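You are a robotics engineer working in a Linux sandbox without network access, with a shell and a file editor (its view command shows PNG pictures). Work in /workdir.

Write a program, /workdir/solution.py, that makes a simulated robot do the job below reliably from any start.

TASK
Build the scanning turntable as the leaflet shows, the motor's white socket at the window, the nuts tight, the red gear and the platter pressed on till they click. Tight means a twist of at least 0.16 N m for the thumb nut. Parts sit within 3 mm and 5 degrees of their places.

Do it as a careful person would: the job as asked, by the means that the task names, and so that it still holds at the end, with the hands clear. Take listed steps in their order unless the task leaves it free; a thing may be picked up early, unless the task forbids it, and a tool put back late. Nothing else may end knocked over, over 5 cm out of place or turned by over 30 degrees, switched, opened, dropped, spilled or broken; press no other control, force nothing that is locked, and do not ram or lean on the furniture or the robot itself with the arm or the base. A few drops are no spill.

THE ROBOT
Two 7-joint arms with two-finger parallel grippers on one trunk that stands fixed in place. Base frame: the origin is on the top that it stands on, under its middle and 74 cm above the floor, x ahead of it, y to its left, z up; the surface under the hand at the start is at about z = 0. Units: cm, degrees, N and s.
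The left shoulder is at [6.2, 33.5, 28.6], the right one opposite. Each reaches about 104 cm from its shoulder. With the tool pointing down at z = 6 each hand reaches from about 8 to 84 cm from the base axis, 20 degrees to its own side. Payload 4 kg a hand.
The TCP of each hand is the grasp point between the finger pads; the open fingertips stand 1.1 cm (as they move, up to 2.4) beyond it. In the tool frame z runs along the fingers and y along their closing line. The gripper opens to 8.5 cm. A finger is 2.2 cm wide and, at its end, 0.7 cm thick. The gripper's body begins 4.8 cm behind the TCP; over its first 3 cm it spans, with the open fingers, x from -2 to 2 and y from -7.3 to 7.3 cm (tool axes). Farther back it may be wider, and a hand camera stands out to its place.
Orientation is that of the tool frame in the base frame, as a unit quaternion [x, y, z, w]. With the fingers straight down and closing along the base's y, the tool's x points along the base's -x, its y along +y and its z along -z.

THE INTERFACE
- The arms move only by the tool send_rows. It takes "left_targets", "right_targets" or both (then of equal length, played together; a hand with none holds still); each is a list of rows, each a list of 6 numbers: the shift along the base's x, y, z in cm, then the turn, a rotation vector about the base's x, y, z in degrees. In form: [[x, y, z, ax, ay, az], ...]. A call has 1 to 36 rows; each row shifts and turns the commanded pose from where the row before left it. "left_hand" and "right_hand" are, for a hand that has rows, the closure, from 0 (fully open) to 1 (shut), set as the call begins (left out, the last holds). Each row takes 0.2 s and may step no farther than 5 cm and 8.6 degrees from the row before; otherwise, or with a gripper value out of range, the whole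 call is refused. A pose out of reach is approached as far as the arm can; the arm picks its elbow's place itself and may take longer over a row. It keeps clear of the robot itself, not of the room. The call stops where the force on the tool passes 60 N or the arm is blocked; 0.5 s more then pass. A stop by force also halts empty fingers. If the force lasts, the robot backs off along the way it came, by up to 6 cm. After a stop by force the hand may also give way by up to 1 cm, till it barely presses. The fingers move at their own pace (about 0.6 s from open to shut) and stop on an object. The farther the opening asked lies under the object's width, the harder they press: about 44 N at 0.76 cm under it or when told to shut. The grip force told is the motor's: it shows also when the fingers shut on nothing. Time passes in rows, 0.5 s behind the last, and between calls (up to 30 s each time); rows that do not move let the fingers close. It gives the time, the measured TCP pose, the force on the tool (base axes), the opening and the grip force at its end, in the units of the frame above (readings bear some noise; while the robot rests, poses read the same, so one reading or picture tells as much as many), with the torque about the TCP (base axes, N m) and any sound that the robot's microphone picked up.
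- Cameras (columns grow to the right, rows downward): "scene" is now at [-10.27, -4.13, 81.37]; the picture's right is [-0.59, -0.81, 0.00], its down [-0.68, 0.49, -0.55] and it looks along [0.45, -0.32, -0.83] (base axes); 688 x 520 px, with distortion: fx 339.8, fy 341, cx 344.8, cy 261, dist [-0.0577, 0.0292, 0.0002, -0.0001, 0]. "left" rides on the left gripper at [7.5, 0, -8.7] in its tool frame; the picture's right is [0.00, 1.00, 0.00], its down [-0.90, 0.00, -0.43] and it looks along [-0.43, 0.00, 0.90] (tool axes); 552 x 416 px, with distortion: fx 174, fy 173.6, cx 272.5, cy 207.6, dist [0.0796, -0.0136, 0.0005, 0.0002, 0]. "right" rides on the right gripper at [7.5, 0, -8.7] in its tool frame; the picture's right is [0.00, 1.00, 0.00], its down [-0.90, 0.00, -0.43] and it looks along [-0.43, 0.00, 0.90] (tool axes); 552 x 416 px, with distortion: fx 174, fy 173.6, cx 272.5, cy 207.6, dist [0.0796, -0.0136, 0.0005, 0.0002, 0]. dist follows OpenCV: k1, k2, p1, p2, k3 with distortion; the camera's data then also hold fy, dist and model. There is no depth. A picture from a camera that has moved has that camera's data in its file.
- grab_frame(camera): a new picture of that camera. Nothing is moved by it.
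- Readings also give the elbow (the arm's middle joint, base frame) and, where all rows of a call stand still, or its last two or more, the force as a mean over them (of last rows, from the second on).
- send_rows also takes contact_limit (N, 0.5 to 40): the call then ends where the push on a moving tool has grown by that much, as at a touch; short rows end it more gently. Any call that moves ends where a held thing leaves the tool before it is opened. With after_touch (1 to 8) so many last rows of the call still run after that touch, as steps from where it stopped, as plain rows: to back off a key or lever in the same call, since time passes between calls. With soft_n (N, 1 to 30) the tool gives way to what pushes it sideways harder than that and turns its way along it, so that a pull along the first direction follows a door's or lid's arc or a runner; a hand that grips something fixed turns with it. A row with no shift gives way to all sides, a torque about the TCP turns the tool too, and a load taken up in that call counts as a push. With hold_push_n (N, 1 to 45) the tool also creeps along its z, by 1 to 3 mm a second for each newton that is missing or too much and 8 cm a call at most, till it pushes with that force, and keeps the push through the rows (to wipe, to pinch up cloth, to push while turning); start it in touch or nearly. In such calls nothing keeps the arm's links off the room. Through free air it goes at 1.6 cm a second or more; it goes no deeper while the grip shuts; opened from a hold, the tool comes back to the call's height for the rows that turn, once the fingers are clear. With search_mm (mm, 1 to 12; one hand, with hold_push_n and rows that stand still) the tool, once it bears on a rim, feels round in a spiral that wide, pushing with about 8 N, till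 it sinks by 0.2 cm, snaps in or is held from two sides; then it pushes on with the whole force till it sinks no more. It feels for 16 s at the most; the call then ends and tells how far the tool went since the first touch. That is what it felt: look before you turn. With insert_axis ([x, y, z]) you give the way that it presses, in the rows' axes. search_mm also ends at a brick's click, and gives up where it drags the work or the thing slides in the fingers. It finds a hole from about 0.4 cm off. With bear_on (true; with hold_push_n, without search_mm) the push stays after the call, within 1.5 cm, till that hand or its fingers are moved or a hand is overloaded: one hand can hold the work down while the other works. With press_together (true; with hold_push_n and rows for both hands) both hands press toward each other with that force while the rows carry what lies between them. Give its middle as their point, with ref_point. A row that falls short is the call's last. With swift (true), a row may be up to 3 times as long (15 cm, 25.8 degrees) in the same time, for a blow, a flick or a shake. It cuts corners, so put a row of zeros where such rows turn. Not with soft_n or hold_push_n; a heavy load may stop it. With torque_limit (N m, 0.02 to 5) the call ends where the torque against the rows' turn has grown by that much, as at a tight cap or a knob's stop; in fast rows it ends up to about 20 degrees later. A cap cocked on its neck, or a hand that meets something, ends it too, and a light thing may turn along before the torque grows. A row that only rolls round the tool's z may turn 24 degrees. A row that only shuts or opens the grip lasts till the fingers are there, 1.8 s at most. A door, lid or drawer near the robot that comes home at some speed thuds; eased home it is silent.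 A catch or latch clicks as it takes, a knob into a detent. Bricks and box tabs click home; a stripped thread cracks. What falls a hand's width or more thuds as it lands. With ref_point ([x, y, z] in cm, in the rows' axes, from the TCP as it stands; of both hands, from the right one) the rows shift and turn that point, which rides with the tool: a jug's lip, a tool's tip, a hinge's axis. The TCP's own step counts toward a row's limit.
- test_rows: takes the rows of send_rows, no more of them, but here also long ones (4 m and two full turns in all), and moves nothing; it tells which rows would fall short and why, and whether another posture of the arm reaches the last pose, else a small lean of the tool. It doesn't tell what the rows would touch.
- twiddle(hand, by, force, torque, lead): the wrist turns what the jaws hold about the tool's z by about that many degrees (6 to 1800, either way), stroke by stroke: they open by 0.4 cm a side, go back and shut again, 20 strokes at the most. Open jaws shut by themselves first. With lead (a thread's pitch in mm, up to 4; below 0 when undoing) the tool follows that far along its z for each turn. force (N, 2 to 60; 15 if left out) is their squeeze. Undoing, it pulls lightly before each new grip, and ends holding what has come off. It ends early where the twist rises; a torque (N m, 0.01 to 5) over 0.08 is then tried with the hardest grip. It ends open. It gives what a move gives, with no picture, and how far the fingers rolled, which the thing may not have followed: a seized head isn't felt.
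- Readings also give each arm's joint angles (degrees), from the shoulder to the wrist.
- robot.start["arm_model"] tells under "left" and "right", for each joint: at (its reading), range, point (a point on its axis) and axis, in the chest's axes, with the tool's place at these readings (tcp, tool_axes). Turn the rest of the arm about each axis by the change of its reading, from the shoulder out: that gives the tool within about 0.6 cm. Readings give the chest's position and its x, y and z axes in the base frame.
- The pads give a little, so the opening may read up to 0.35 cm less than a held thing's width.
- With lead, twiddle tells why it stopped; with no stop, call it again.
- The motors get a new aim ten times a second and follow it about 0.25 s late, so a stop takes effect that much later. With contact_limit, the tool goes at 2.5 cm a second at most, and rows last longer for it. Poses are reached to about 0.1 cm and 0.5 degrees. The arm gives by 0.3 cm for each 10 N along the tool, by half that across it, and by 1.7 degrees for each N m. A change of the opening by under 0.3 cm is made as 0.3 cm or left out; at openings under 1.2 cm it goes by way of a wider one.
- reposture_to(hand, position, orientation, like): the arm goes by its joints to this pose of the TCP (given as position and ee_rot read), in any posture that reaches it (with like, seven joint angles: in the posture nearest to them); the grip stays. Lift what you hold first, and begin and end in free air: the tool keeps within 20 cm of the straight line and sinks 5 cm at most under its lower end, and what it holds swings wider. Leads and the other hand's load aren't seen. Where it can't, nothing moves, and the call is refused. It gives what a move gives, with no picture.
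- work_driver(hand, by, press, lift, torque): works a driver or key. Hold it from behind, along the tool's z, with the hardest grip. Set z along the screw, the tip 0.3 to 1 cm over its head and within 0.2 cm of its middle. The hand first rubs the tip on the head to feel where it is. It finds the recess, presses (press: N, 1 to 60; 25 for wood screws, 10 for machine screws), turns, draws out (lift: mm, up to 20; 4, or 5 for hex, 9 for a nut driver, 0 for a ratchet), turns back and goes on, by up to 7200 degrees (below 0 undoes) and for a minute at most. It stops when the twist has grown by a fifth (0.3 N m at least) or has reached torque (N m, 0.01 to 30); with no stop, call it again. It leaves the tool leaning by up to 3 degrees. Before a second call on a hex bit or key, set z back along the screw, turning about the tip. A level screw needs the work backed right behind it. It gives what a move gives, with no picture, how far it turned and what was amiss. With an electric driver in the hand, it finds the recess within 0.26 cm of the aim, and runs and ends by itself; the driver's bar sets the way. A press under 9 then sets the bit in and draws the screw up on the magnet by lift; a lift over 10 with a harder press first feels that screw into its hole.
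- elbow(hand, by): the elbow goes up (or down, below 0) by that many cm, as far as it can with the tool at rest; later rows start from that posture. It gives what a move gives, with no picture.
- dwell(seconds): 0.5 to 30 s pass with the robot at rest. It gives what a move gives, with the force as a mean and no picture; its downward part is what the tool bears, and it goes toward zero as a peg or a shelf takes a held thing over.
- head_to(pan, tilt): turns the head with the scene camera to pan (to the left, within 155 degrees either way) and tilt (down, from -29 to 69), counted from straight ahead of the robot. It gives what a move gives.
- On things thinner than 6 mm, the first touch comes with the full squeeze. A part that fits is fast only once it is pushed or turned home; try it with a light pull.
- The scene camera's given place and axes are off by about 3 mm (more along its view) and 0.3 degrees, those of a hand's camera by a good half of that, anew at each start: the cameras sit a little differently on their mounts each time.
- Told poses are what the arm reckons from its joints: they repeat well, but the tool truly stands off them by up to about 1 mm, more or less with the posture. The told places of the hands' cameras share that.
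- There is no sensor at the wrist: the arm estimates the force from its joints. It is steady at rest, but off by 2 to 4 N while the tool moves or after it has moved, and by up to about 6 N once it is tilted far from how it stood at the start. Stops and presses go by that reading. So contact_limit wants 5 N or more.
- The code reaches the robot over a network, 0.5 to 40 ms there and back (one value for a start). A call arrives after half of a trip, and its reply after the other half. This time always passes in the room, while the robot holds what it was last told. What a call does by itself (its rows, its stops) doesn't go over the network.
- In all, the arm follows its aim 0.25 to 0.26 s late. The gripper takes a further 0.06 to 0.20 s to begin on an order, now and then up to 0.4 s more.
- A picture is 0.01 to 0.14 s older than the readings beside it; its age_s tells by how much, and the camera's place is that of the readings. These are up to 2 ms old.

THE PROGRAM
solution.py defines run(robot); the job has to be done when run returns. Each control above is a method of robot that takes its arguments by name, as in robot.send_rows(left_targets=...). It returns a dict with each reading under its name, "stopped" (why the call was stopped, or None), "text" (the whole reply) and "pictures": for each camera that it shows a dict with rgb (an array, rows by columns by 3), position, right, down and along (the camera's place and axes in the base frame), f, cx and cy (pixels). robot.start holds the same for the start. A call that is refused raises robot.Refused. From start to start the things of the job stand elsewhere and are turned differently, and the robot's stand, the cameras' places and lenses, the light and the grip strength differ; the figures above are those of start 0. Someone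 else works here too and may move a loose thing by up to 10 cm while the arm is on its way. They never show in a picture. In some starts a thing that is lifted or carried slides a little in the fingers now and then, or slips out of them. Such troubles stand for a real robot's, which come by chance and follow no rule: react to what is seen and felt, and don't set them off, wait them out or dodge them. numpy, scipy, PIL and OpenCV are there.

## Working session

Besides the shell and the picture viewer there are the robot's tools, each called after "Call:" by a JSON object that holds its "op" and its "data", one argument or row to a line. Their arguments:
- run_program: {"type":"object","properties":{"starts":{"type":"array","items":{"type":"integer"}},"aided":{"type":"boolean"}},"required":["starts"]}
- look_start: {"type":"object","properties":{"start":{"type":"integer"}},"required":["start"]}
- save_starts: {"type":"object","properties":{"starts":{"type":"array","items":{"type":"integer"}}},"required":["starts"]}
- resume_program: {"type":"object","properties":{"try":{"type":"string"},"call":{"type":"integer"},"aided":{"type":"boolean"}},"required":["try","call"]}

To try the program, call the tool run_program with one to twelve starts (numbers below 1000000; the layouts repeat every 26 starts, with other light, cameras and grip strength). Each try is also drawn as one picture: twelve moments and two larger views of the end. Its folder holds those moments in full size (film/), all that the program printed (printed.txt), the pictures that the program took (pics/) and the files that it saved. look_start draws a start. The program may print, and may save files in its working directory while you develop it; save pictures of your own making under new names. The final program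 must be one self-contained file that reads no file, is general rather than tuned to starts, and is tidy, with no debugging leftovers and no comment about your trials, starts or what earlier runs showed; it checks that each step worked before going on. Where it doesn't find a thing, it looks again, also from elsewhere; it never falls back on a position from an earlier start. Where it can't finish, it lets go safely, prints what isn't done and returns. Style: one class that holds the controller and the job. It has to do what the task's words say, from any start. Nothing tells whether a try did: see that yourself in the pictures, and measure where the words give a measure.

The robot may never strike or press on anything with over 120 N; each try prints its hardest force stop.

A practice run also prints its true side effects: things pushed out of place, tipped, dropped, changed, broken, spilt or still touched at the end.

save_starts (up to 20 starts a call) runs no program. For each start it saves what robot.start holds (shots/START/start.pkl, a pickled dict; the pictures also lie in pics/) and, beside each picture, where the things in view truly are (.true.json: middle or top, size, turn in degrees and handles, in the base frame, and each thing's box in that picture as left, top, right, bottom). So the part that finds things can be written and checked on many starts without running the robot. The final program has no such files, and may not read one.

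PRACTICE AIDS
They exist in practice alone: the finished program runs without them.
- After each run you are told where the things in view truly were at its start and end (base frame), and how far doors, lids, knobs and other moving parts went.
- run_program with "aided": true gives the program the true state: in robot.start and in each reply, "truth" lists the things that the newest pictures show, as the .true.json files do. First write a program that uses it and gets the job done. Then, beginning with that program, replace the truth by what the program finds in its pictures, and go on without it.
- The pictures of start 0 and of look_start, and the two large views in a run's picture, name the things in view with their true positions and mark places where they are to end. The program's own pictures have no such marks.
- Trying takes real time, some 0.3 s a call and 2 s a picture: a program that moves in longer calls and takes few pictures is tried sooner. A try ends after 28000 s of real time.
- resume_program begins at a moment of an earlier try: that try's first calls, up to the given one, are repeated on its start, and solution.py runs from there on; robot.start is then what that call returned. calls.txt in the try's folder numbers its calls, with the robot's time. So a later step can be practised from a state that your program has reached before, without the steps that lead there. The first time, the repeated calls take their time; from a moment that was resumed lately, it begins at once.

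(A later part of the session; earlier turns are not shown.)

View /workdir/v/a.png

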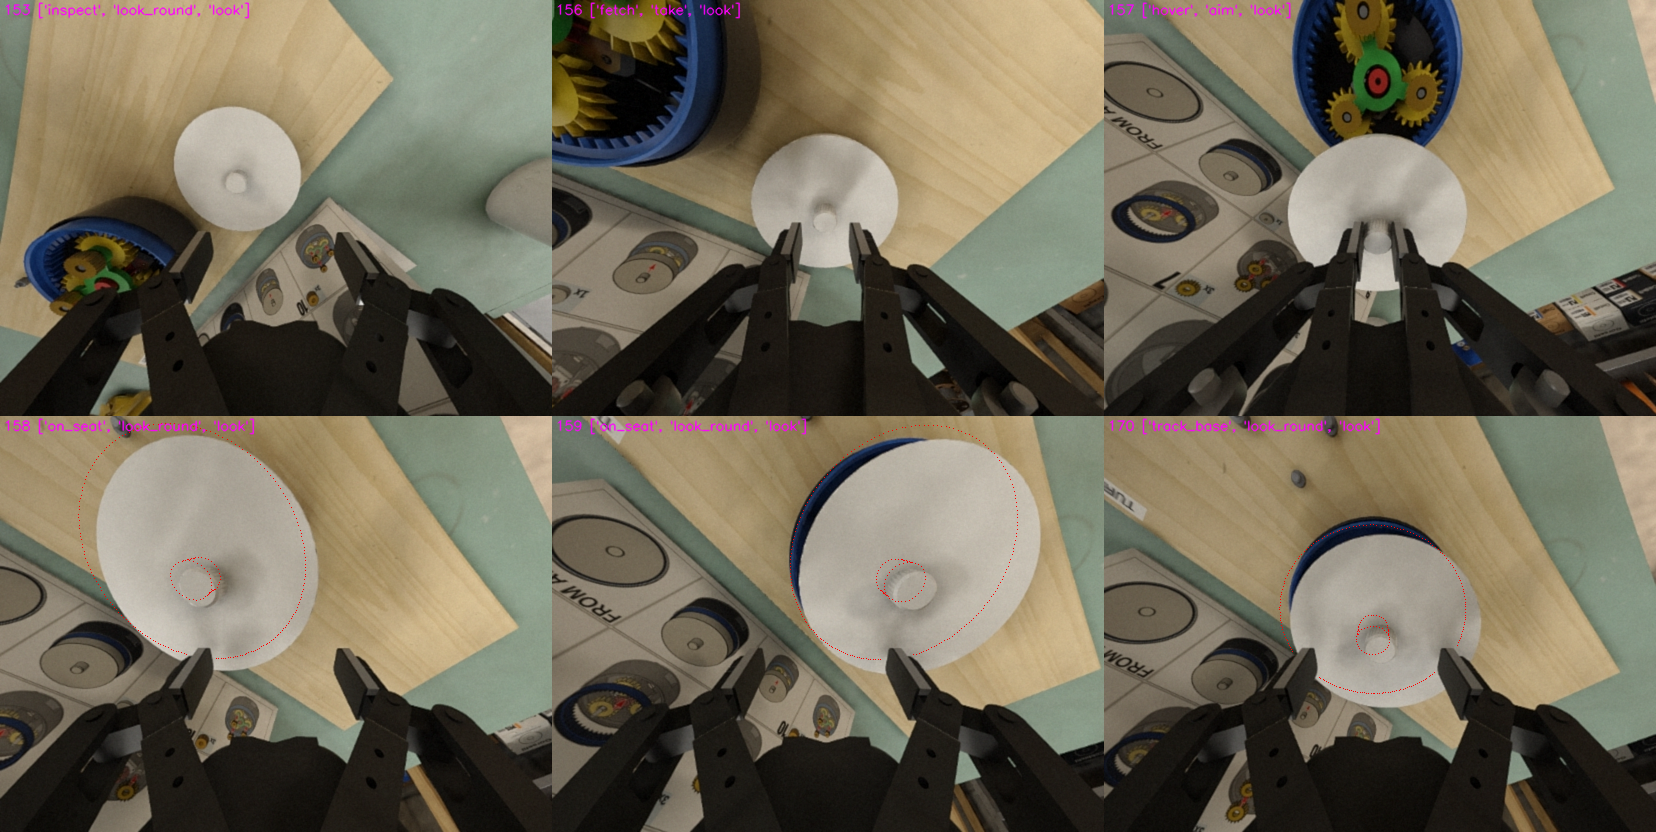

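```bash
cd /workdir; ls; ls dev runs; wc -l dev/*.py
```

```text
dev
pics
runs
shots
solution.py
start0
v
dev:
__pycache__
base.py
cam.py
data.py
devrun.py
exp.py
fits.pkl
gather.py
h0.npy
kin.py
lib.py
meas.py
mock.py
mont.py
mounts.pkl
p1_geom.py
p2_robot.py
p3_shapes.py
p4_see.py
p5_find.py
p6_plan.py
p7_job.py
shown.py
t1.py
t10.py
t11.py
t12.py
t13.py
t14.py
t15.py
t2.py
t3.py
t4.py
t5.py
t6.py
t7.py
t8.py
t9.py

runs:
003_start0
004_start0
005_start0
006_start0
007_start0
008_start0
009_start0
010_start0
011_start0
012_start0
013_start0
014_start0
014_start12
014_start2
014_start20
014_start3
014_start5
014_start7
014_start9
015_start29
015_start32
015_start34
015_start38
015_start44
015_start45
015_start46
015_start47
016_start55
016_start64
017_start52
017_start53
017_start54
017_start55
017_start64
017_start71
017_start72
    26 dev/base.py
    30 dev/cam.py
    41 dev/data.py
    70 dev/devrun.py
    48 dev/exp.py
    60 dev/gather.py
    28 dev/kin.py
    14 dev/lib.py
    46 dev/meas.py
    75 dev/mock.py
    12 dev/mont.py
   116 dev/p1_geom.py
   132 dev/p2_robot.py
   128 dev/p3_shapes.py
   104 dev/p4_see.py
   207 dev/p5_find.py
    84 dev/p6_plan.py
   683 dev/p7_job.py
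    10 dev/shown.py
    15 dev/t1.py
    19 dev/t10.py
    13 dev/t11.py
    12 dev/t12.py
    10 dev/t13.py
    13 dev/t14.py
    10 dev/t15.py
    17 dev/t2.py
    30 dev/t3.py
    21 dev/t4.py
    19 dev/t5.py
    17 dev/t6.py
    25 dev/t7.py
    14 dev/t8.py
    38 dev/t9.py
  2187 total
```

```bash
cd /workdir/dev; cat p1_geom.py p2_robot.py p3_shapes.py
```

```text
"""Builds the scanning turntable of the leaflet with a two-armed robot."""
import time
from functools import lru_cache
from itertools import product
from types import SimpleNamespace

import cv2
import numpy as np
from scipy.spatial.transform import Rotation

# Lengths are in cm, angles in degrees, forces in N. A pose is a 4 x 4 matrix.

HANDS = ("left", "right")
UP = np.array([0.0, 0.0, 1.0])


# ---------------------------------------------------------------- geometry

def pose(position=(0, 0, 0), rotation=np.eye(3)):
    out = np.eye(4)
    out[:3, :3], out[:3, 3] = rotation, position
    return out


def shift(x=0.0, y=0.0, z=0.0):
    return pose((x, y, z))


def turn(x=0.0, y=0.0, z=0.0):
    """The pose that turns by this rotation vector."""
    return pose(rotation=Rotation.from_rotvec([x, y, z], degrees=True).as_matrix())


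def inverse(frame):
    return pose(-frame[:3, :3].T @ frame[:3, 3], frame[:3, :3].T)


def transform(frame, points):
    return np.asarray(points, float) @ frame[:3, :3].T + frame[:3, 3]


def unit(vectors):
    return vectors / np.maximum(np.linalg.norm(vectors, axis=-1, keepdims=True), 1e-9)


def polar(radius, angle, z=0.0):
    angle = np.radians(angle)
    return np.stack(np.broadcast_arrays(radius * np.cos(angle), radius * np.sin(angle), z), -1)


def bearing(vector):
    return np.degrees(np.arctan2(vector[1], vector[0]))


def wrap(angle, period=360.0):
    return (angle + period / 2) % period - period / 2


def tilt_of(frame):
    return np.degrees(np.arccos(np.clip(frame[2, 2], -1, 1)))


def apart(a, b):
    """The level distance between two poses."""
    return np.linalg.norm(a[:2, 3] - b[:2, 3])


def difference(start, end):
    """The shift and the rotation vector, in base axes, that lead from one pose to another."""
    rotation = Rotation.from_matrix(end[:3, :3] @ start[:3, :3].T)
    return np.r_[end[:3, 3] - start[:3, 3], rotation.as_rotvec(degrees=True)]


def nudged(frame, step):
    """The pose moved by a shift and a rotation vector about its own origin, in base axes."""
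    return pose(frame[:3, 3] + step[:3], turn(*step[3:])[:3, :3] @ frame[:3, :3])


def pointing_down(position, heading, lean=0.0):
    """A tool pose with the camera towards the heading; a positive lean lowers the camera."""
    return shift(*position) @ turn(z=heading) @ turn(x=180) @ turn(y=-lean)


# ---------------------------------------------------------------- pictures

def project(view, points):
    """The pixels at which a view shows these points; far outside if behind the lens."""
    local = transform(inverse(view.pose), points)
    depth = np.maximum(local[..., 2], 1e-3)
    x, y = np.clip(local[..., 0] / depth, -2.2, 2.2), np.clip(local[..., 1] / depth, -1.6, 1.6)
    k1, k2, p1, p2, k3 = view.dist
    r2 = np.minimum(x * x + y * y, 4.5)
    gain = 1 + r2 * (k1 + r2 * (k2 + r2 * k3))
    lens = np.stack([x * gain + 2 * p1 * x * y + p2 * (r2 + 2 * x * x),
                     y * gain + 2 * p2 * x * y + p1 * (r2 + 2 * y * y)], -1)
    return np.where(local[..., 2:] > 0.5, lens * view.focus + view.centre, -99.0)


def sample(image, pixels):
    """The image's values at these pixels, zero outside it."""
    flat = np.float32(pixels).reshape(-1, 2)
    padded = np.resize(flat, (-(-len(flat) // 1024), 1024, 2))
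    values = cv2.remap(image, padded, None, cv2.INTER_LINEAR)
    return values.reshape(-1, *image.shape[2:])[:len(flat)].reshape(pixels.shape[:-1] + image.shape[2:])


def grid(frame, half_x, half_y, step):
    """Points on the frame's x-y plane, rows along its y."""
    xs = np.arange(-round(half_x / step), round(half_x / step) + 1) * step
    ys = np.arange(-round(half_y / step), round(half_y / step) + 1) * step
    return transform(frame, np.stack(np.broadcast_arrays(xs[None], ys[:, None], 0.0), -1))


def ramp(value, low, high):
    """Rises from 0 at low to 1 at high."""
    return np.clip((value - low) / (high - low), 0, 1)


# ---------------------------------------------------------------- the robot's shape

FULL_GAP, PAD_HALF = 8.52, 1.1
UPPER_ARM, FOREARM, HAND_LENGTH = 42.1, 31.4, 30.95


def fingertip(gap):
    """How far the fingertips stand beyond the TCP at this opening."""
    return np.sqrt(5.75 ** 2 - ((gap - 1.14) / 2) ** 2) - 3.25


def finger_boxes(gap):
    """Boxes (x0, x1, y0, y1, z0, z1) in the tool frame that enclose the fingers and the palm."""
    tip, pad = fingertip(gap), gap / 2
    steps = [(PAD_HALF, 0.8, 2.0, 0.0), (1.15, 1.15, 3.0, 2.0), (1.4, 1.7, 3.8, 3.0),
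             (1.4, 2.5, 4.4, 3.8), (2.0, 3.1, tip + 4.8, 4.4)]
    fingers = [(-half, half, *sorted((side * pad, side * (pad + thick))), tip - back, tip - front)
               for half, thick, back, front in steps for side in (-1, 1)]
    return fingers + [(-2.0, 2.0, -7.3, 7.3, -9.0, -4.8)]


def box_points(box, spacing):
    """Points on the faces of a box."""
    axes = [np.linspace(a, b, int(np.ceil((b - a) / spacing)) + 1) for a, b in np.reshape(box, (3, 2))]
    points = np.stack(np.meshgrid(*axes), -1).reshape(-1, 3)
    return points[(np.isclose(points, box[::2]) | np.isclose(points, box[1::2])).any(1)]


@lru_cache
def hand_points(gap):
    """Points all over the hand, with its camera and the wrist, in the tool frame."""
    *fingers, palm = finger_boxes(gap)
    body = [box_points(box, 2.0) for box in (palm, (5.5, 9.7, -1.8, 1.8, -12.5, -7.6))]
    rings = [polar(radius, np.arange(0, 360, 30), z)
             for radius, z in ((4.2, -7), (4.2, -11), (7.5, -16), (5.5, -22), (6.5, -28), (6.5, -35))]
    return np.vstack([box_points(box, 0.8) for box in fingers] + body + rings)


def heading_of(tool):
    return bearing(tool[:3, 1]) + 90


def arm_joints(shoulder, tools):
    """Where an arm with its elbow up has its elbow and its wrist at these tool poses."""
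    wrist = tools[..., :3, 3] - HAND_LENGTH * tools[..., :3, 2]
    length = np.linalg.norm(wrist - shoulder, axis=-1, keepdims=True)
    along = (wrist - shoulder) / length
    foot = (UPPER_ARM ** 2 - FOREARM ** 2 + length ** 2) / (2 * length)
    rise = unit(UP - along * along[..., 2:]) * np.sqrt(np.maximum(UPPER_ARM ** 2 - foot ** 2, 0))
    return shoulder + along * foot + rise, wrist


def arm_reaches(shoulder, tools):
    """Whether that arm takes these tool poses well inside its joints' ranges."""
    x, y, z, _ = np.moveaxis(tools[..., :3, :], -1, 0)
    elbow, wrist = arm_joints(shoulder, tools)
    length, forearm = np.linalg.norm(wrist - shoulder, axis=-1), unit(wrist - elbow)
    hinge = np.cross(z, forearm)
    bend = np.degrees(np.arccos(np.clip((z * forearm).sum(-1), -1, 1)))
    roll = np.degrees(np.arctan2((hinge * x).sum(-1), (hinge * y).sum(-1)))
    return (length > 25.3) & (length < 72.3) & (bend > 9) & (bend < 110) & (abs(roll) < 152)


def line(start, end):
    """Poses, a row apart, that lead straight from one pose to another."""
    change = difference(start, end)
    count = max(1, int(np.ceil(max(np.linalg.norm(change[:3]) / 3.0, np.linalg.norm(change[3:]) / 8.0))))
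    return [nudged(start, change * (index + 1) / count) for index in range(count)]


def sweep(shoulder, start, end):
    """Tool poses, a row apart, that lead round the shoulder from one pose to another."""
    def split(tool):
        offset, heading = tool[:3, 3] - shoulder, heading_of(tool)
        tilt = Rotation.from_matrix((inverse(pointing_down((0, 0, 0), heading)) @ tool)[:3, :3])
        return np.r_[np.hypot(*offset[:2]), bearing(offset), offset[2],
                     wrap(heading - bearing(offset)), tilt.as_rotvec(degrees=True)]

    first, last = split(start), split(end)
    change = last - first
    length = np.linalg.norm([change[0], np.radians(change[1]) * max(first[0], last[0]), change[2]])
    rotation = np.hypot(change[1] + change[3], np.linalg.norm(change[4:]))
    count = max(1, int(np.ceil(max(length / 4.5, rotation / 8.0))))
    return [pointing_down(shoulder + polar(radius, around, height), around + roll) @ turn(*tilt)
            for radius, around, height, roll, *tilt in np.linspace(first, last, count + 1)[1:]]


def at_height(frame, height):
    return shift(z=height - frame[2, 3]) @ frame


# ---------------------------------------------------------------- the board

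BOARD_HALF, BOARD_TOP = np.array([33.8, 14.55]), 1.2


def chroma(rgb):
    """Red over green, green over blue, and brightness, all as logarithms."""
    logs = np.log(rgb + 8)
    return np.stack([logs[..., 0] - logs[..., 1], logs[..., 1] - logs[..., 2], logs.mean(-1)], -1)


def find_board(view):
    """The board's pose in a view from the head, or None. Its -x end is the one with the blue ring."""
    step, area = 0.5, shift(42, 0, BOARD_TOP)
    points = grid(area, 62, 70, step)
    rgb = sample(view.rgb, project(view, points))
    colour = chroma(rgb)
    warm = np.float32(np.where(rgb.any(-1), np.clip(colour[..., 0], -0.12, 0.18), 0.03))
    patch = grid(np.eye(4), 40, 40, step)
    best = (0, None)
    for yaw in range(0, 180, 2):
        local = transform(turn(z=-yaw), patch)[..., :2]
        beyond = abs(local) - BOARD_HALF
        sides = []
        for axis, sign in ((0, -1), (0, 1), (1, -1), (1, 1)):
            band = (abs(beyond[..., axis]) < 3) & (beyond[..., 1 - axis] < 0) & (sign * local[..., axis] > 0)
            kernel = np.float32(-np.sign(beyond[..., axis]) * band / band.sum() * 2)
            sides.append(cv2.filter2D(warm, -1, kernel - band * np.float32(kernel.sum() / band.sum())))
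        score = np.mean(sides, 0) + np.sort(sides, 0)[:2].mean(0)
        if score.max() > best[0]:
            best = (score.max(), shift(*points.reshape(-1, 3)[score.argmax()]) @ turn(z=yaw))
    score, board = best
    if score < 0.12:
        return None
    local = transform(inverse(board), points)
    blue = (colour[..., 1] < -0.3) & (abs(local[..., :2]) < BOARD_HALF + 3).all(-1)
    if blue.sum() < 20:
        return None
    return board @ turn(z=180 * (local[blue, 0].mean() > 0))


# ---------------------------------------------------------------- shapes

RAY_STEPS = np.linspace(0.3, 3.6, 30)[:, None] ** 2


def prism(outer, low, high, hole=0.0, at=(0, 0, 0), crisp=True):
    """An upright solid. Its outline and its hole are each a radius or an oblong().

    One that isn't crisp, such as a row of teeth, takes up room but shows no edges.
    """
    return SimpleNamespace(outer=outer, hole=hole, low=low, high=high, frame=shift(*at), crisp=crisp)


def bored(outer, low, high, hole):
    """A prism with a hole too narrow to see into."""
    return [prism(outer, low, high, hole), prism(hole + 0.05, low + 0.1, high - 0.1, crisp=False)]


def oblong(half_x, half_y, corner=np.inf):
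    """The outline of a rectangle, its corners cut off at this distance from the middle."""
    return half_x, half_y, corner


def outside(outline, x, y):
    """About how far points in a plane lie outside an outline."""
    if np.ndim(outline) == 0:
        return np.hypot(x, y) - outline
    x, y = abs(x), abs(y)
    return np.maximum(np.maximum(x - outline[0], y - outline[1]), (x + y) / np.sqrt(2) - outline[2])


@lru_cache
def traced(outline):
    """An outline's points, anticlockwise."""
    ways = polar(1, np.arange(720) / 2)
    if np.ndim(outline) == 0:
        return outline * ways
    x, y, _ = abs(ways).T
    return ways / np.max([x / outline[0], y / outline[1], (x + y) / np.sqrt(2) / outline[2]], 0)[:, None]


def placed(frame, shape):
    """The solids of a shape that stands at this pose."""
    return [SimpleNamespace(**{**vars(solid), "frame": frame @ solid.frame}) for solid in shape]


def distance(shape, points):
    """About how far each point is from a shape, a list of solids; below zero inside it."""
    nearest = np.full(points.shape[:-1], np.inf)
    for solid in shape:
        x, y, z = np.moveaxis(transform(inverse(solid.frame), points), -1, 0)
        across = outside(solid.outer, x, y)
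        if solid.hole:
            across = np.maximum(across, -outside(solid.hole, x, y))
        nearest = np.minimum(nearest, np.maximum(across, np.maximum(solid.low - z, z - solid.high)))
    return nearest


def rims(solid, spacing):
    """Points on a solid's rims, the edge's direction at each, and a point just outside the wall there."""
    for outline, side in ((solid.outer, 1), (solid.hole, -1)):
        if outline:
            line = traced(outline)
            run = np.cumsum(np.linalg.norm(line - np.roll(line, 1, 0), axis=1))
            count = int(np.clip(run[-1] / spacing, 16, 240))
            index = np.searchsorted(run, (np.arange(count) + 0.5) * run[-1] / count)
            along = unit(line[(index + 1) % len(line)] - line[index - 1])
            for z, inward in ((solid.low, 1), (solid.high, -1)):
                points = line[index] + z * UP
                yield points, along, points + 0.02 * (side * np.cross(along, UP) + inward * UP)


def flanks(solid, eye, spacing):
    """The same for the two lines where a round solid's wall turns away from the eye."""
    reach = np.hypot(*eye[:2])
    if np.ndim(solid.outer) == 0 and reach > solid.outer:
        heights = np.arange(solid.low + spacing, solid.high - spacing / 2, spacing)
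        for side in (-1, 1):
            angle = bearing(eye) + side * np.degrees(np.arccos(solid.outer / reach))
            yield (polar(solid.outer, angle, heights), np.tile(UP, (len(heights), 1)),
                   polar(solid.outer + 0.02, angle, heights))


def edges_seen(shape, view, others=(), spacing=0.2):
    """The points on a shape's edges that nothing hides from a view, and the edge's direction at each."""
    eye, found = view.pose[:3, 3], []
    for solid in (solid for solid in shape if solid.crisp):
        local_eye = transform(inverse(solid.frame), eye)
        for points, along, beside in (*rims(solid, spacing), *flanks(solid, local_eye, spacing)):
            found.append(np.stack([transform(solid.frame, points), along @ solid.frame[:3, :3].T,
                                   transform(solid.frame, beside)], 1))
    points, along, beside = np.moveaxis(np.concatenate(found), 1, 0)
    seen = ((distance(shape, beside) > 0) & (sample(view.clear, project(view, points)) > 0.99)
            & (abs((unit(eye - points) * along).sum(1)) < 0.95))
    points, along = points[seen], along[seen]
    rays = points[:, None] + unit(eye - points)[:, None] * RAY_STEPS
    seen = distance([*shape, *others], rays).min(1) > -0.01
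    return points[seen], along[seen]


# ---------------------------------------------------------------- the kit

POST_ANGLES, POST_CIRCLE = (90, 210, 330), 3.75
POSTS = polar(POST_CIRCLE, POST_ANGLES)

SHAPES = {
    "board": [prism(oblong(*BOARD_HALF), -BOARD_TOP, 0)],
    "base": [prism(7.5, 0, 5.9, 7.3), prism(7.3, 1.2, 5.4, 6.4), prism(7.3, 0, 1.2),
             prism(oblong(2.45, 2.45), 1.2, 2.7, oblong(2.15, 2.15)),
             *(prism(0.7, 1.2, 4.5, at=post) for post in POSTS),
             *(prism(0.4, 4.5, 8.6, at=post) for post in POSTS),
             *(prism(0.3, 8.6, 8.8, at=post) for post in POSTS)],
    "motor": [prism(oblong(2.11, 2.11, 2.71), 0, 3.8), prism(1.1, 3.8, 4.0), prism(0.25, 4.0, 6.2),
              *(prism(0.2, 3.8, 3.83, at=screw) for screw in polar(2.19, (45, 135, 225, 315)))],
    "sun": [prism(1.75, 0, 1.3, crisp=False), prism(1.0, 1.3, 1.7, crisp=False), *bored(0.8, 1.6, 2.7, 0.25)],
    "spacer": bored(0.7, 0, 1.0, 0.42),
    "bearing": [prism(1.1, 0, 0.7, 0.92), prism(0.92, 0.03, 0.67, 0.6), prism(0.6, 0, 0.7, 0.41)],
    "planet": [prism(2.5, 0, 1.1, 1.94, crisp=False), prism(1.94, 0, 0.7, 1.1), prism(1.94, 0.7, 1.2, 0.76)],
    "ring": [prism(7.1, 0, 2.1, 6.75), prism(6.75, 0, 1.2, 6.35), prism(6.35, 0, 1.1, 5.75, crisp=False)],
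    "bridge": [prism(2.1, 0.5, 1.3, 1.15), *(prism(0.6, 0, 0.5, at=post) for post in POSTS),
               *(solid for post in POSTS for solid in placed(shift(*post), bored(1.0, 0.5, 1.3, 0.43))),
               *(solid for angle in POST_ANGLES
                 for solid in placed(turn(z=angle) @ shift(x=2.45), [prism(oblong(0.7, 0.55), 0.5, 1.3)]))],
    "nut": [*bored(1.2, 0.42, 1.4, 0.4), *bored(0.7, 0, 0.7, 0.4)],
    "platter": [prism(6.75, 0, 2.8), prism(1.1, 2.8, 4.6)],
}
```

```bash
cd /workdir/dev; cat p4_see.py p5_find.py p6_plan.py
```

```text
# ---------------------------------------------------------------- seeing

def make_view(picture, tool=None, gap=0.0, mount=np.eye(4)):
    """A picture with its camera, which sits off its told place by mount, and where the fingers hide it."""
    left, _, right = np.linalg.svd(np.transpose([picture[axis] for axis in ("right", "down", "along")]))
    rgb = np.float32(picture["rgb"])
    view = SimpleNamespace(pose=pose(picture["position"], left @ right) @ mount, rgb=rgb,
                           focus=np.array([picture["f"], picture["fy"]]), dist=picture["dist"],
                           centre=np.array([picture["cx"], picture["cy"]]),
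                           tones=cv2.GaussianBlur(np.log(rgb + 20), (0, 0), 0.7),
                           clear=np.zeros(rgb.shape[:2], np.float32))
    view.clear[3:-3, 3:-3] = 1
    if tool is not None:
        for box in finger_boxes(gap):
            hull = cv2.convexHull(np.int32(project(view, transform(tool, box_points(box, 1.0))).round()))
            cv2.fillConvexPoly(view.clear, hull, 0)
        view.clear[300:] = 0
        view.clear = cv2.erode(view.clear, np.ones((3, 3)))
    dx, dy = (cv2.Sobel(view.tones, -1, *order, scale=1 / 8) for order in ((1, 0), (0, 1)))
    energy = (dx * dx + dy * dy).sum(-1)
    scale = np.maximum(energy, 1.5 * cv2.GaussianBlur(energy, (0, 0), 1.5)) + 3 * np.median(energy)
    view.grain = np.stack([(dx * dx - dy * dy).sum(-1), 2 * (dx * dy).sum(-1)], -1) / scale[..., None]
    return view


def normals(view, points, along):
    """Where a view shows points of an edge, and the direction across the edge there."""
    pixels = project(view, points)
    return pixels, unit(project(view, points + 0.01 * along) - pixels)[:, ::-1] * (1, -1)


def support(view, pixels, across):
    """From -1 to 1: how well the picture has an edge at each pixel that is crossed in this direction."""
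    x, y = across.T
    return (sample(view.grain, pixels) * np.stack([x * x - y * y, 2 * x * y], -1)).sum(-1)


def nearest_edges(view, pixels, across, width):
    """The picture's edges within this width of the pixels, and a weight for each."""
    steps = np.arange(-width - 1, width + 1.1, 0.5)
    profile = sample(view.tones, pixels[:, None] + steps[:, None] * across[:, None])
    slope = np.linalg.norm(profile[:, 2:] - profile[:, :-2], axis=-1)
    before, here, after = slope[:, :-2], slope[:, 1:-1], slope[:, 2:]
    peaks = here * (here >= np.maximum(before, after)) / (1 + (steps[2:-2] / width) ** 2)
    best = np.arange(len(pixels)), peaks.argmax(1)
    offset = steps[2:-2][best[1]] + 0.25 * ((after - before) / np.maximum(2 * here - before - after, 1e-6))[best]
    weight = (peaks[best] > 0).astype(float)
    found = pixels + (offset * weight)[:, None] * across
    return found, weight * np.maximum(support(view, found, across), 0)


def refine(shape, frame, views, slack, others=(), widths=(2.5, 1.5, 1.0), mount_slack=np.zeros(6)):
    """Moves a shape till its edges lie on those of the views.

    slack tells how far it may shift along and turn about its own axes, mount_slack the same for the
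    camera. Gives the pose, the edges' mean support, and the change of the camera's mount.
    """
    slack = np.r_[slack, mount_slack]
    free = np.eye(12)[slack > 0] * slack

    def moved(values):
        step = values @ free
        return frame @ shift(*step[:3]) @ turn(*step[3:6]), shift(*step[6:9]) @ turn(*step[9:])

    def misses(values, marks):
        place, mount = moved(values)
        return np.concatenate([
            ((project(view, transform(view.pose @ inverse(view.pose @ mount) @ place, points)) - found)
             * across).sum(1) for view, points, found, across in marks])

    seen = [(view, *edges_seen(shape, seen_from(frame, view), placed(inverse(frame), others))) for view in views]
    seen = [entry for entry in seen if len(entry[1]) > 5]
    values = np.zeros(len(free))
    if not seen:
        return frame, 0.0, np.eye(4)
    for width in (*widths, None):
        place, mount = moved(values)
        marks, weights = [], []
        for view, points, along in seen:
            pixels, across = normals(seen_from(place, view, mount), points, along)
            if width is None:
                weights.append(support(view, pixels, across))
            else:
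                found, weight = nearest_edges(view, pixels, across, width)
                marks.append((view, points, found, across))
                weights.append(weight)
        weights = np.concatenate(weights)
        if width is None:
            return place, weights.mean(), mount
        miss = misses(values, marks)
        slopes = np.stack([misses(values + 1e-3 * unit_step, marks) - miss
                           for unit_step in np.eye(len(free))], 1) * 1e3
        change = np.zeros(len(free))
        for _ in range(5):
            trust = slopes.T * weights / (1 + ((miss + slopes @ change) / (0.3 * width)) ** 2)
            change = -np.linalg.solve(trust @ slopes + np.eye(len(free)), trust @ miss + values)
        values = values + change


def seen_from(frame, view, mount=np.eye(4)):
    """The view with its camera's pose told in this frame."""
    return SimpleNamespace(**{**vars(view), "pose": inverse(frame) @ view.pose @ mount})


# ---------------------------------------------------------------- finding parts

# Each kind's colour beside the board's wood, as ranges of chroma(); the band of its top, as two radii
# and a height, that has this colour; and the support that its edges get where it is well seen.
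LOOKS = {
    "base": (((-0.17, 0.0), (-9, -0.12), (-9, -0.3)), (0.0, 7.3, 4.5), 0.5),
    "platter": (((-0.15, -0.02), (-0.4, -0.1), (-0.25, 9)), (0.0, 6.6, 2.8), 0.6),
    "ring": (((-9, -0.3), (-9, -0.4), (-9, 9)), (6.0, 7.1, 1.5), 0.55),
    "bridge": (((-9, -0.27), (-0.05, 9), (-9, 9)), (1.2, 2.1, 1.3), 0.65),
    "motor": (((-0.15, -0.02), (-0.4, -0.1), (-0.55, 9)), (0.0, 2.3, 3.8), 0.5),
    "sun": (((0.35, 9), (-9, 0.35), (-9, 9)), (0.0, 1.6, 1.7), 0.55),
    "planet": (((-0.12, 0.11), (0.16, 9), (-9, 9)), (0.8, 2.3, 1.0), 0.55),
    "nut": (((-0.12, 0.5), (0.25, 9), (-9, 9)), (0.0, 1.25, 1.0), 0.7),
    "bearing": (((-0.1, 9), (-0.4, -0.07), (-9, 9)), (0.0, 1.1, 1.4), 0.55),
    "spacer": (((-0.15, 0.0), (-0.4, -0.07), (-9, 9)), (0.0, 0.75, 1.3), 0.5),
}
COUNTS = {kind: 3 if kind in ("planet", "nut", "bearing", "spacer") else 1 for kind in LOOKS if kind != "base"}
PEG_HEIGHTS = {"spacer": 1.6, "bearing": 2.0}
REPEATS = {"bridge": 120, "motor": 90}
RIM_POINTS = {kind: np.vstack([transform(solid.frame, points) for solid in shape for points, *_ in rims(solid, 0.3)])
              for kind, shape in SHAPES.items()}
RADII = {kind: np.hypot(*points.T[:2]).max() for kind, points in RIM_POINTS.items()}
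HEIGHTS = {kind: points[:, 2].max() for kind, points in RIM_POINTS.items()}


def seen_on(view, points):
    """The colours that a view shows at these points, and a weight that favours a look from above."""
    pixels = project(view, points)
    steep = np.maximum(unit(view.pose[:3, 3] - points)[..., 2], 0)
    return sample(view.rgb, pixels), sample(view.clear, pixels) * steep ** 12


def wood_colour(views, board):
    samples = [seen_on(view, grid(board, *BOARD_HALF - 1, 1.0)) for view in views]
    return np.median(np.concatenate([chroma(rgb[weight > 0.01]) for rgb, weight in samples]), 0)


def tint(kind, colour):
    """From 0 to 1: how like the kind's these colours are."""
    low, high = np.transpose(LOOKS[kind][0])
    soft = np.array([0.03, 0.05, 0.15])
    return (ramp(colour, low - soft, low + soft) * ramp(colour, high + soft, high - soft)).prod(-1)


def blobs(kind, views, wood, area, half):
    """The places in an area where the kind's colour makes a patch of its size, the clearest first."""
    inner, outer, height = LOOKS[kind][1]
    step, border = min(0.4, outer / 5), outer + 1.2
    points = grid(at_height(area, BOARD_TOP + height), half[0] + border, half[1] + border, step)
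    total, weights = 0, 1e-4
    for view in views:
        rgb, weight = seen_on(view, points)
        total, weights = total + weight * tint(kind, chroma(rgb) - wood), weights + weight
    radius = np.linalg.norm(grid(np.eye(4), border, border, step), axis=-1)
    band, around = (radius >= inner) & (radius <= outer), (radius > outer + 0.4) & (radius < border)
    score = cv2.filter2D(np.float32(total / weights), -1, np.float32(band / band.sum() - around / around.sum()))
    peaks = (score > 0.15) & (score >= cv2.dilate(score, np.ones((2 * round(outer / step) + 1,) * 2)))
    peaks &= (abs(transform(inverse(area), points)[..., :2]) <= half).all(-1)
    order = np.argsort(-score[peaks])
    return list(zip(score[peaks][order], points[peaks][order]))


def align(shape, frame, views, reach, others=()):
    """Shifts a shape level, within reach, to where its edges find most support. Gives that and the pose."""
    shifts = grid(np.eye(4), reach, reach, min(0.25, reach / 6)).reshape(-1, 3)
    total, count = np.zeros(len(shifts)), 1
    for view in views:
        points, along = edges_seen(placed(frame, shape), view, others)
        if len(points):
            points, along = (values[::len(values) // 120 + 1] for values in (points, along))
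            across = normals(view, points, along)[1]
            total += support(view, project(view, shifts[:, None] + points), across).sum(1)
            count += len(points)
    return total.max() / count, shift(*shifts[total.argmax()]) @ frame


def centre_of(kind, frame):
    return transform(frame, HEIGHTS[kind] / 2 * UP)


def lying(kind, place, attitude, floor):
    """The pose of a part that lies on a floor of this height, its middle over a place."""
    frame = shift(*place[:2]) @ attitude @ shift(z=-HEIGHTS[kind] / 2)
    return shift(z=floor - transform(frame, RIM_POINTS[kind])[:, 2].min()) @ frame


def resting_poses(kind, place, board):
    """The ways a part may lie near a place: each a pose, and its slack for refine()."""
    local = transform(inverse(board), place)[:2]
    beyond = abs(local) - BOARD_HALF
    floors = [floor for floor, there in ((BOARD_TOP, beyond.max() < 1), (0, beyond.max() > 0)) if there]
    spins = [turn(z=yaw) for yaw in range(0, REPEATS.get(kind, 1), 8)]
    spin_slack = 5 * (kind in REPEATS)
    flips = (0, 180) if kind in ("nut", "planet") else (0,)
    for floor in floors + ([PEG_HEIGHTS[kind]] if kind in PEG_HEIGHTS else []):
        for attitude in (turn(x=flip) @ spin for flip in flips for spin in spins):
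            yield lying(kind, place, attitude, floor), (0.5, 0.5, 0, 0, 0, spin_slack)
    if kind in ("nut", "spacer", "bearing", "planet"):
        for floor in floors:
            for yaw in range(0, 360, 20):
                yield lying(kind, place, turn(z=yaw) @ turn(x=90), floor), (0.3, 0.02, 0.3, 2, 8, 0)
    for axis in np.flatnonzero((abs(beyond) < RADII[kind]) & (beyond[::-1] < RADII[kind])):
        outward = board[:3, axis] * np.sign(local[axis])
        for tilt in (12, 20, 28, 38) if RADII[kind] < 5 else ():
            for spin in spins:
                attitude = turn(*tilt * np.cross(UP, outward)) @ spin
                yield lying(kind, place, attitude, 0), (0.4, 0.4, 0.3, 6, 6, spin_slack)


def overlap(kind, frame, views, wood, others):
    """From 0 to 1: how well a part's silhouette matches the patches of its colour in the views."""
    size = np.hypot(RADII[kind], HEIGHTS[kind] / 2)
    both, either = 0, 1e-6
    for view in views:
        points = grid(pose(centre_of(kind, frame), view.pose[:3, :3]), 1.2 * size, 1.2 * size, size / 9)
        rays = unit(view.pose[:3, 3] - points)[..., None, :]
        inside = distance(placed(frame, SHAPES[kind]),
                          points[..., None, :] + rays * np.linspace(-1.3, 1.3, 21)[:, None] * size).min(-1) < 0.03
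        pixels = project(view, points)
        seen = sample(view.clear, pixels) * (distance(others, points[..., None, :] + rays * RAY_STEPS[12::2]).min(-1) > 0)
        coloured = tint(kind, chroma(sample(view.rgb, pixels)) - wood)
        both += (seen * np.minimum(inside, coloured)).sum()
        either += (seen * np.maximum(inside, coloured)).sum()
    return both / either


def locate(kind, place, views, wood, board, reach, others):
    """The part of this kind that best fits the views near a place, with a score that is 1 for a good fit."""
    shape, fits = SHAPES[kind], []
    starts = [(*align(shape, frame, views, reach, others), slack)
              for frame, slack in resting_poses(kind, place, board)]
    for _, frame, slack in sorted(starts, key=lambda start: -start[0])[:6]:
        for _ in range(2):
            frame, score, _ = refine(shape, frame, views, slack, others, (2.0, 1.2))
        fits.append(SimpleNamespace(kind=kind, frame=frame, score=score / LOOKS[kind][2],
                                    merit=2 * overlap(kind, frame, views, wood, others) - 0.08 * (slack[2] > 0)))
    return max(fits, key=lambda fit: fit.score + fit.merit)


def best_views(views, place, count):
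    return sorted(views, key=lambda view: -seen_on(view, place)[1])[:count]


def solids(parts):
    return [solid for part in parts for solid in placed(part.frame, SHAPES[part.kind])]


def find_parts(kind, count, views, wood, board, area, half, known):
    """Up to count parts of a kind in an area, other than the known parts, the surest first."""
    found = []
    for colour, place in blobs(kind, views, wood, area, half)[:count + 6]:
        near = [part for part in known if apart(part.frame, shift(*place)) < RADII[part.kind] + RADII[kind] + 4]
        if any(part.kind not in ("ring", "bridge") and apart(part.frame, shift(*place)) < RADII[part.kind]
               for part in near + found) or (len(found) >= count and colour < 0.7 * found[count - 1].colour):
            continue
        part = locate(kind, place, best_views(views, place, 3), wood, board, 0.8 + RADII[kind] / 8,
                      solids(near) + placed(board, SHAPES["board"]))
        part.colour = colour
        if part.score > 0.4 and part.score + colour > 1.05:
            found.append(part)
    return sorted(found, key=lambda part: -part.score - part.colour)[:count]


# Each gear's teeth: their number, a circle that runs through them, and how their colour is mixed.
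TEETH = {"sun": (12, 1.45, 1.1, (1, -0.7, -0.7)), "planet": (18, 2.15, 1.05, (0.4, 0.6, -1.2)),
         "ring": (48, 6.05, 1.05, (-1.2, 0, 1))}


def to_tooth(kind, frame, views, others=()):
    """A gear's pose turned about its axis till a tooth lies along its x, and how clear the teeth are."""
    count, radius, height, mix = TEETH[kind]
    angles = np.arange(0, 360, 30 / count)
    points, wave, size = transform(frame, polar(radius, angles, height)), 0, 1e-6
    others = [*others, *placed(frame, [solid for solid in SHAPES[kind] if solid.crisp])]
    for view in views:
        pixels, rays = project(view, points), unit(view.pose[:3, 3] - points)
        seen = (distance(others, points[:, None] + rays[:, None] * RAY_STEPS).min(1) > 0)
        seen &= sample(view.clear, pixels) > 0.99
        values = sample(view.rgb, pixels) @ mix
        windows = (np.arange(len(angles))[:, None] + np.arange(12)) % len(angles)
        waves = (values * np.exp(1j * np.radians(count * angles)))[windows].sum(1)[seen[windows].all(1)]
        wave, size = wave + waves.sum(), size + abs(waves).sum()
    return frame @ turn(z=np.angle(wave, deg=True) / count), abs(wave) / size


def find_base(assembly, near, views, reach):
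    """The pose of the base, with what is mounted in it, within reach of a pose, and its edges' support."""
    walls, inside = assembly[:3], assembly[3:]
    frame = align(walls[:1], near, views, reach)[1]
    frame = refine(walls, frame, views, (0.5, 0.5, 0, 0, 0, 0))[0]
    for yaws in (range(0, 120, 3), (0, 120, 240)):
        turns = [frame @ turn(z=yaw) for yaw in yaws]
        frame = max(turns, key=lambda way: align(inside, way, views, 0.05, placed(frame, walls))[0])
        frame, score, _ = refine(assembly, frame, views, (0.5, 0.5, 0, 0, 0, 3))
    return frame, score


SOCKET = prism(oblong(0.8, 0.3), 0.3, 1.0, at=(0, -2.42, 0))


def to_socket(frame, views):
    """The motor's pose turned by quarters till its socket is at its -y side, and the lead over the next best."""
    turns = [frame @ turn(z=yaw) for yaw in (0, 90, 180, 270)]
    scores = [align([SOCKET], way, views, 0.1, placed(frame, SHAPES["motor"]))[0] for way in turns]
    return turns[np.argmax(scores)], np.diff(np.sort(scores))[-1]


# ---------------------------------------------------------------- holding and seating parts

ANY_WAY = range(0, 180, 15)

# Each kind's width between the pads; the fingertips' height over its foot; the directions, in its own
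# frame, that the pads' faces may run in; and how far from its axis they pinch, along and across these.
GRIPS = {
    "motor": (4.2, 2.7, (90,), (0.9, 0)),
    "sun": (1.6, 1.85, ANY_WAY, (0, 0)),
    "spacer": (1.4, 0.3, ANY_WAY, (0, 0)),
    "bearing": (2.2, 0.2, ANY_WAY, (0, 0)),
    "planet": (4.9, 0.25, range(0, 180, 20), (0, 0)),
    "ring": (0.4, 1.35, range(0, 360, 15), (0, 6.92)),
    "bridge": (4.2, 0.65, POST_ANGLES, (0.7, 0)),
    "nut": (2.4, 0.55, ANY_WAY, (0, 0)),
    "platter": (2.2, 3.1, ANY_WAY, (0, 0)),
}

# In the leaflet's order, as heights of a kind's foot over the base's: where it sits in the end, where
# it may first meet something, below which it has surely entered, and where the hand lets go of it.
# Last, the step by which it may be turned on its seat.
SEATS = {kind: SimpleNamespace(home=home, meets=meets, entered=entered, release=release, step=step)
         for kind, (home, meets, entered, release, step) in {
    "motor": (1.2, 2.7, 1.6, 1.2, 360),
    "sun": (5.2, 7.4, 6.7, 5.3, 15),
    "spacer": (4.5, 8.8, 8.0, 5.0, 15),
    "bearing": (5.5, 8.8, 8.58, 5.5, 15),
    "planet": (5.5, 6.7, 5.85, 5.5, 20),
    "ring": (5.4, 6.7, 5.8, 5.4, 7.5),
    "bridge": (6.2, 8.8, 7.0, 6.2, 120),
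    "nut": (7.6, 8.8, 8.55, 8.2, 15),
    "platter": (6.8, 7.9, 7.2, 6.9, 15),
}.items()}

FASTENED = ("sun", "bearing", "nut", "platter")
THREAD_PITCH = 1.25  # mm
TIGHT = 0.28  # N m as the arm reads it, which leaves room for the reading's error
ATTEMPTS = 7

# What stands round the board, in its frame: the leaflet on its stand, and the screen behind that.
FURNITURE = [*placed(shift(0, 15, -BOARD_TOP) @ turn(x=-29), [prism(oblong(25, 8), -9, 32, at=(0, 8, 0))]),
             prism(oblong(90, 20), -2, 90, at=(0, 72, 0))]
ARM_FOOT = [prism(6.5, 0, 34)]
PEG = [prism(0.45, 0, 1.9)]


def holds(kind, lean, slide, sink=0.0):
    """Tool poses, in a part's frame, that grip it: with a lean, slid along the pads, and lower than usual."""
    width, tips, angles, pinch = GRIPS[kind]
    lift = shift(x=slide, z=tips - sink + PAD_HALF * abs(np.sin(np.radians(lean))))
    return np.array([turn(z=angle) @ shift(*pinch) @ turn(z=flip) @ lift @ pointing_down((0, 0, 0), 0, lean)
                     @ shift(z=-fingertip(width)) for angle in angles for flip in (0, 180)])


def awkward_holds(kind, best_lean):
    """The values for holds() at which the pads still lie well on a part, the best first."""
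    ways = []
    for lean, slide, sink in product(range(-60, 61, 6), (0, -0.35, 0.35, -0.7, 0.7), (0, -0.25, 0.1, 0.4, 0.7)):
        slope = np.tan(np.radians(max(abs(lean), 0.1)))
        from_corner = PAD_HALF * np.cos(np.radians(lean)) + slide * np.copysign(1, lean)
        bite = HEIGHTS[kind] - max(GRIPS[kind][1] - sink + max(from_corner * slope, -from_corner / slope), 0)
        if bite > 0.25:
            cost = abs(abs(lean) - best_lean) / 50 + 0.4 * abs(slide) + 1.5 * abs(sink) - min(bite, 0.7)
            ways.append((cost, lean, slide, sink))
    return [way[1:] for way in sorted(ways)]


def clearance(tools, points, obstacles):
    """For each tool pose, how far these points, which ride with the tool, stay from the obstacles."""
    tools = np.asarray(tools)
    return distance(obstacles, points @ tools[:, :3, :3].transpose(0, 2, 1) + tools[:, None, :3, 3]).min(1)


def planet_phase(post, sun):
    """The turn, in the base's frame, at which a planet on a post meshes with a sun that is turned so."""
    return POST_ANGLES[post] + 170 + (POST_ANGLES[post] - sun) * 12 / 18


def ring_phase(planets):
    """The turn at which the ring meshes best with planets that are turned so."""
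    angles = np.array(POST_ANGLES)
    return np.angle(np.exp(1j * np.radians(48 * angles - 180 - 18 * (angles - planets))).sum(), deg=True) / 48
```

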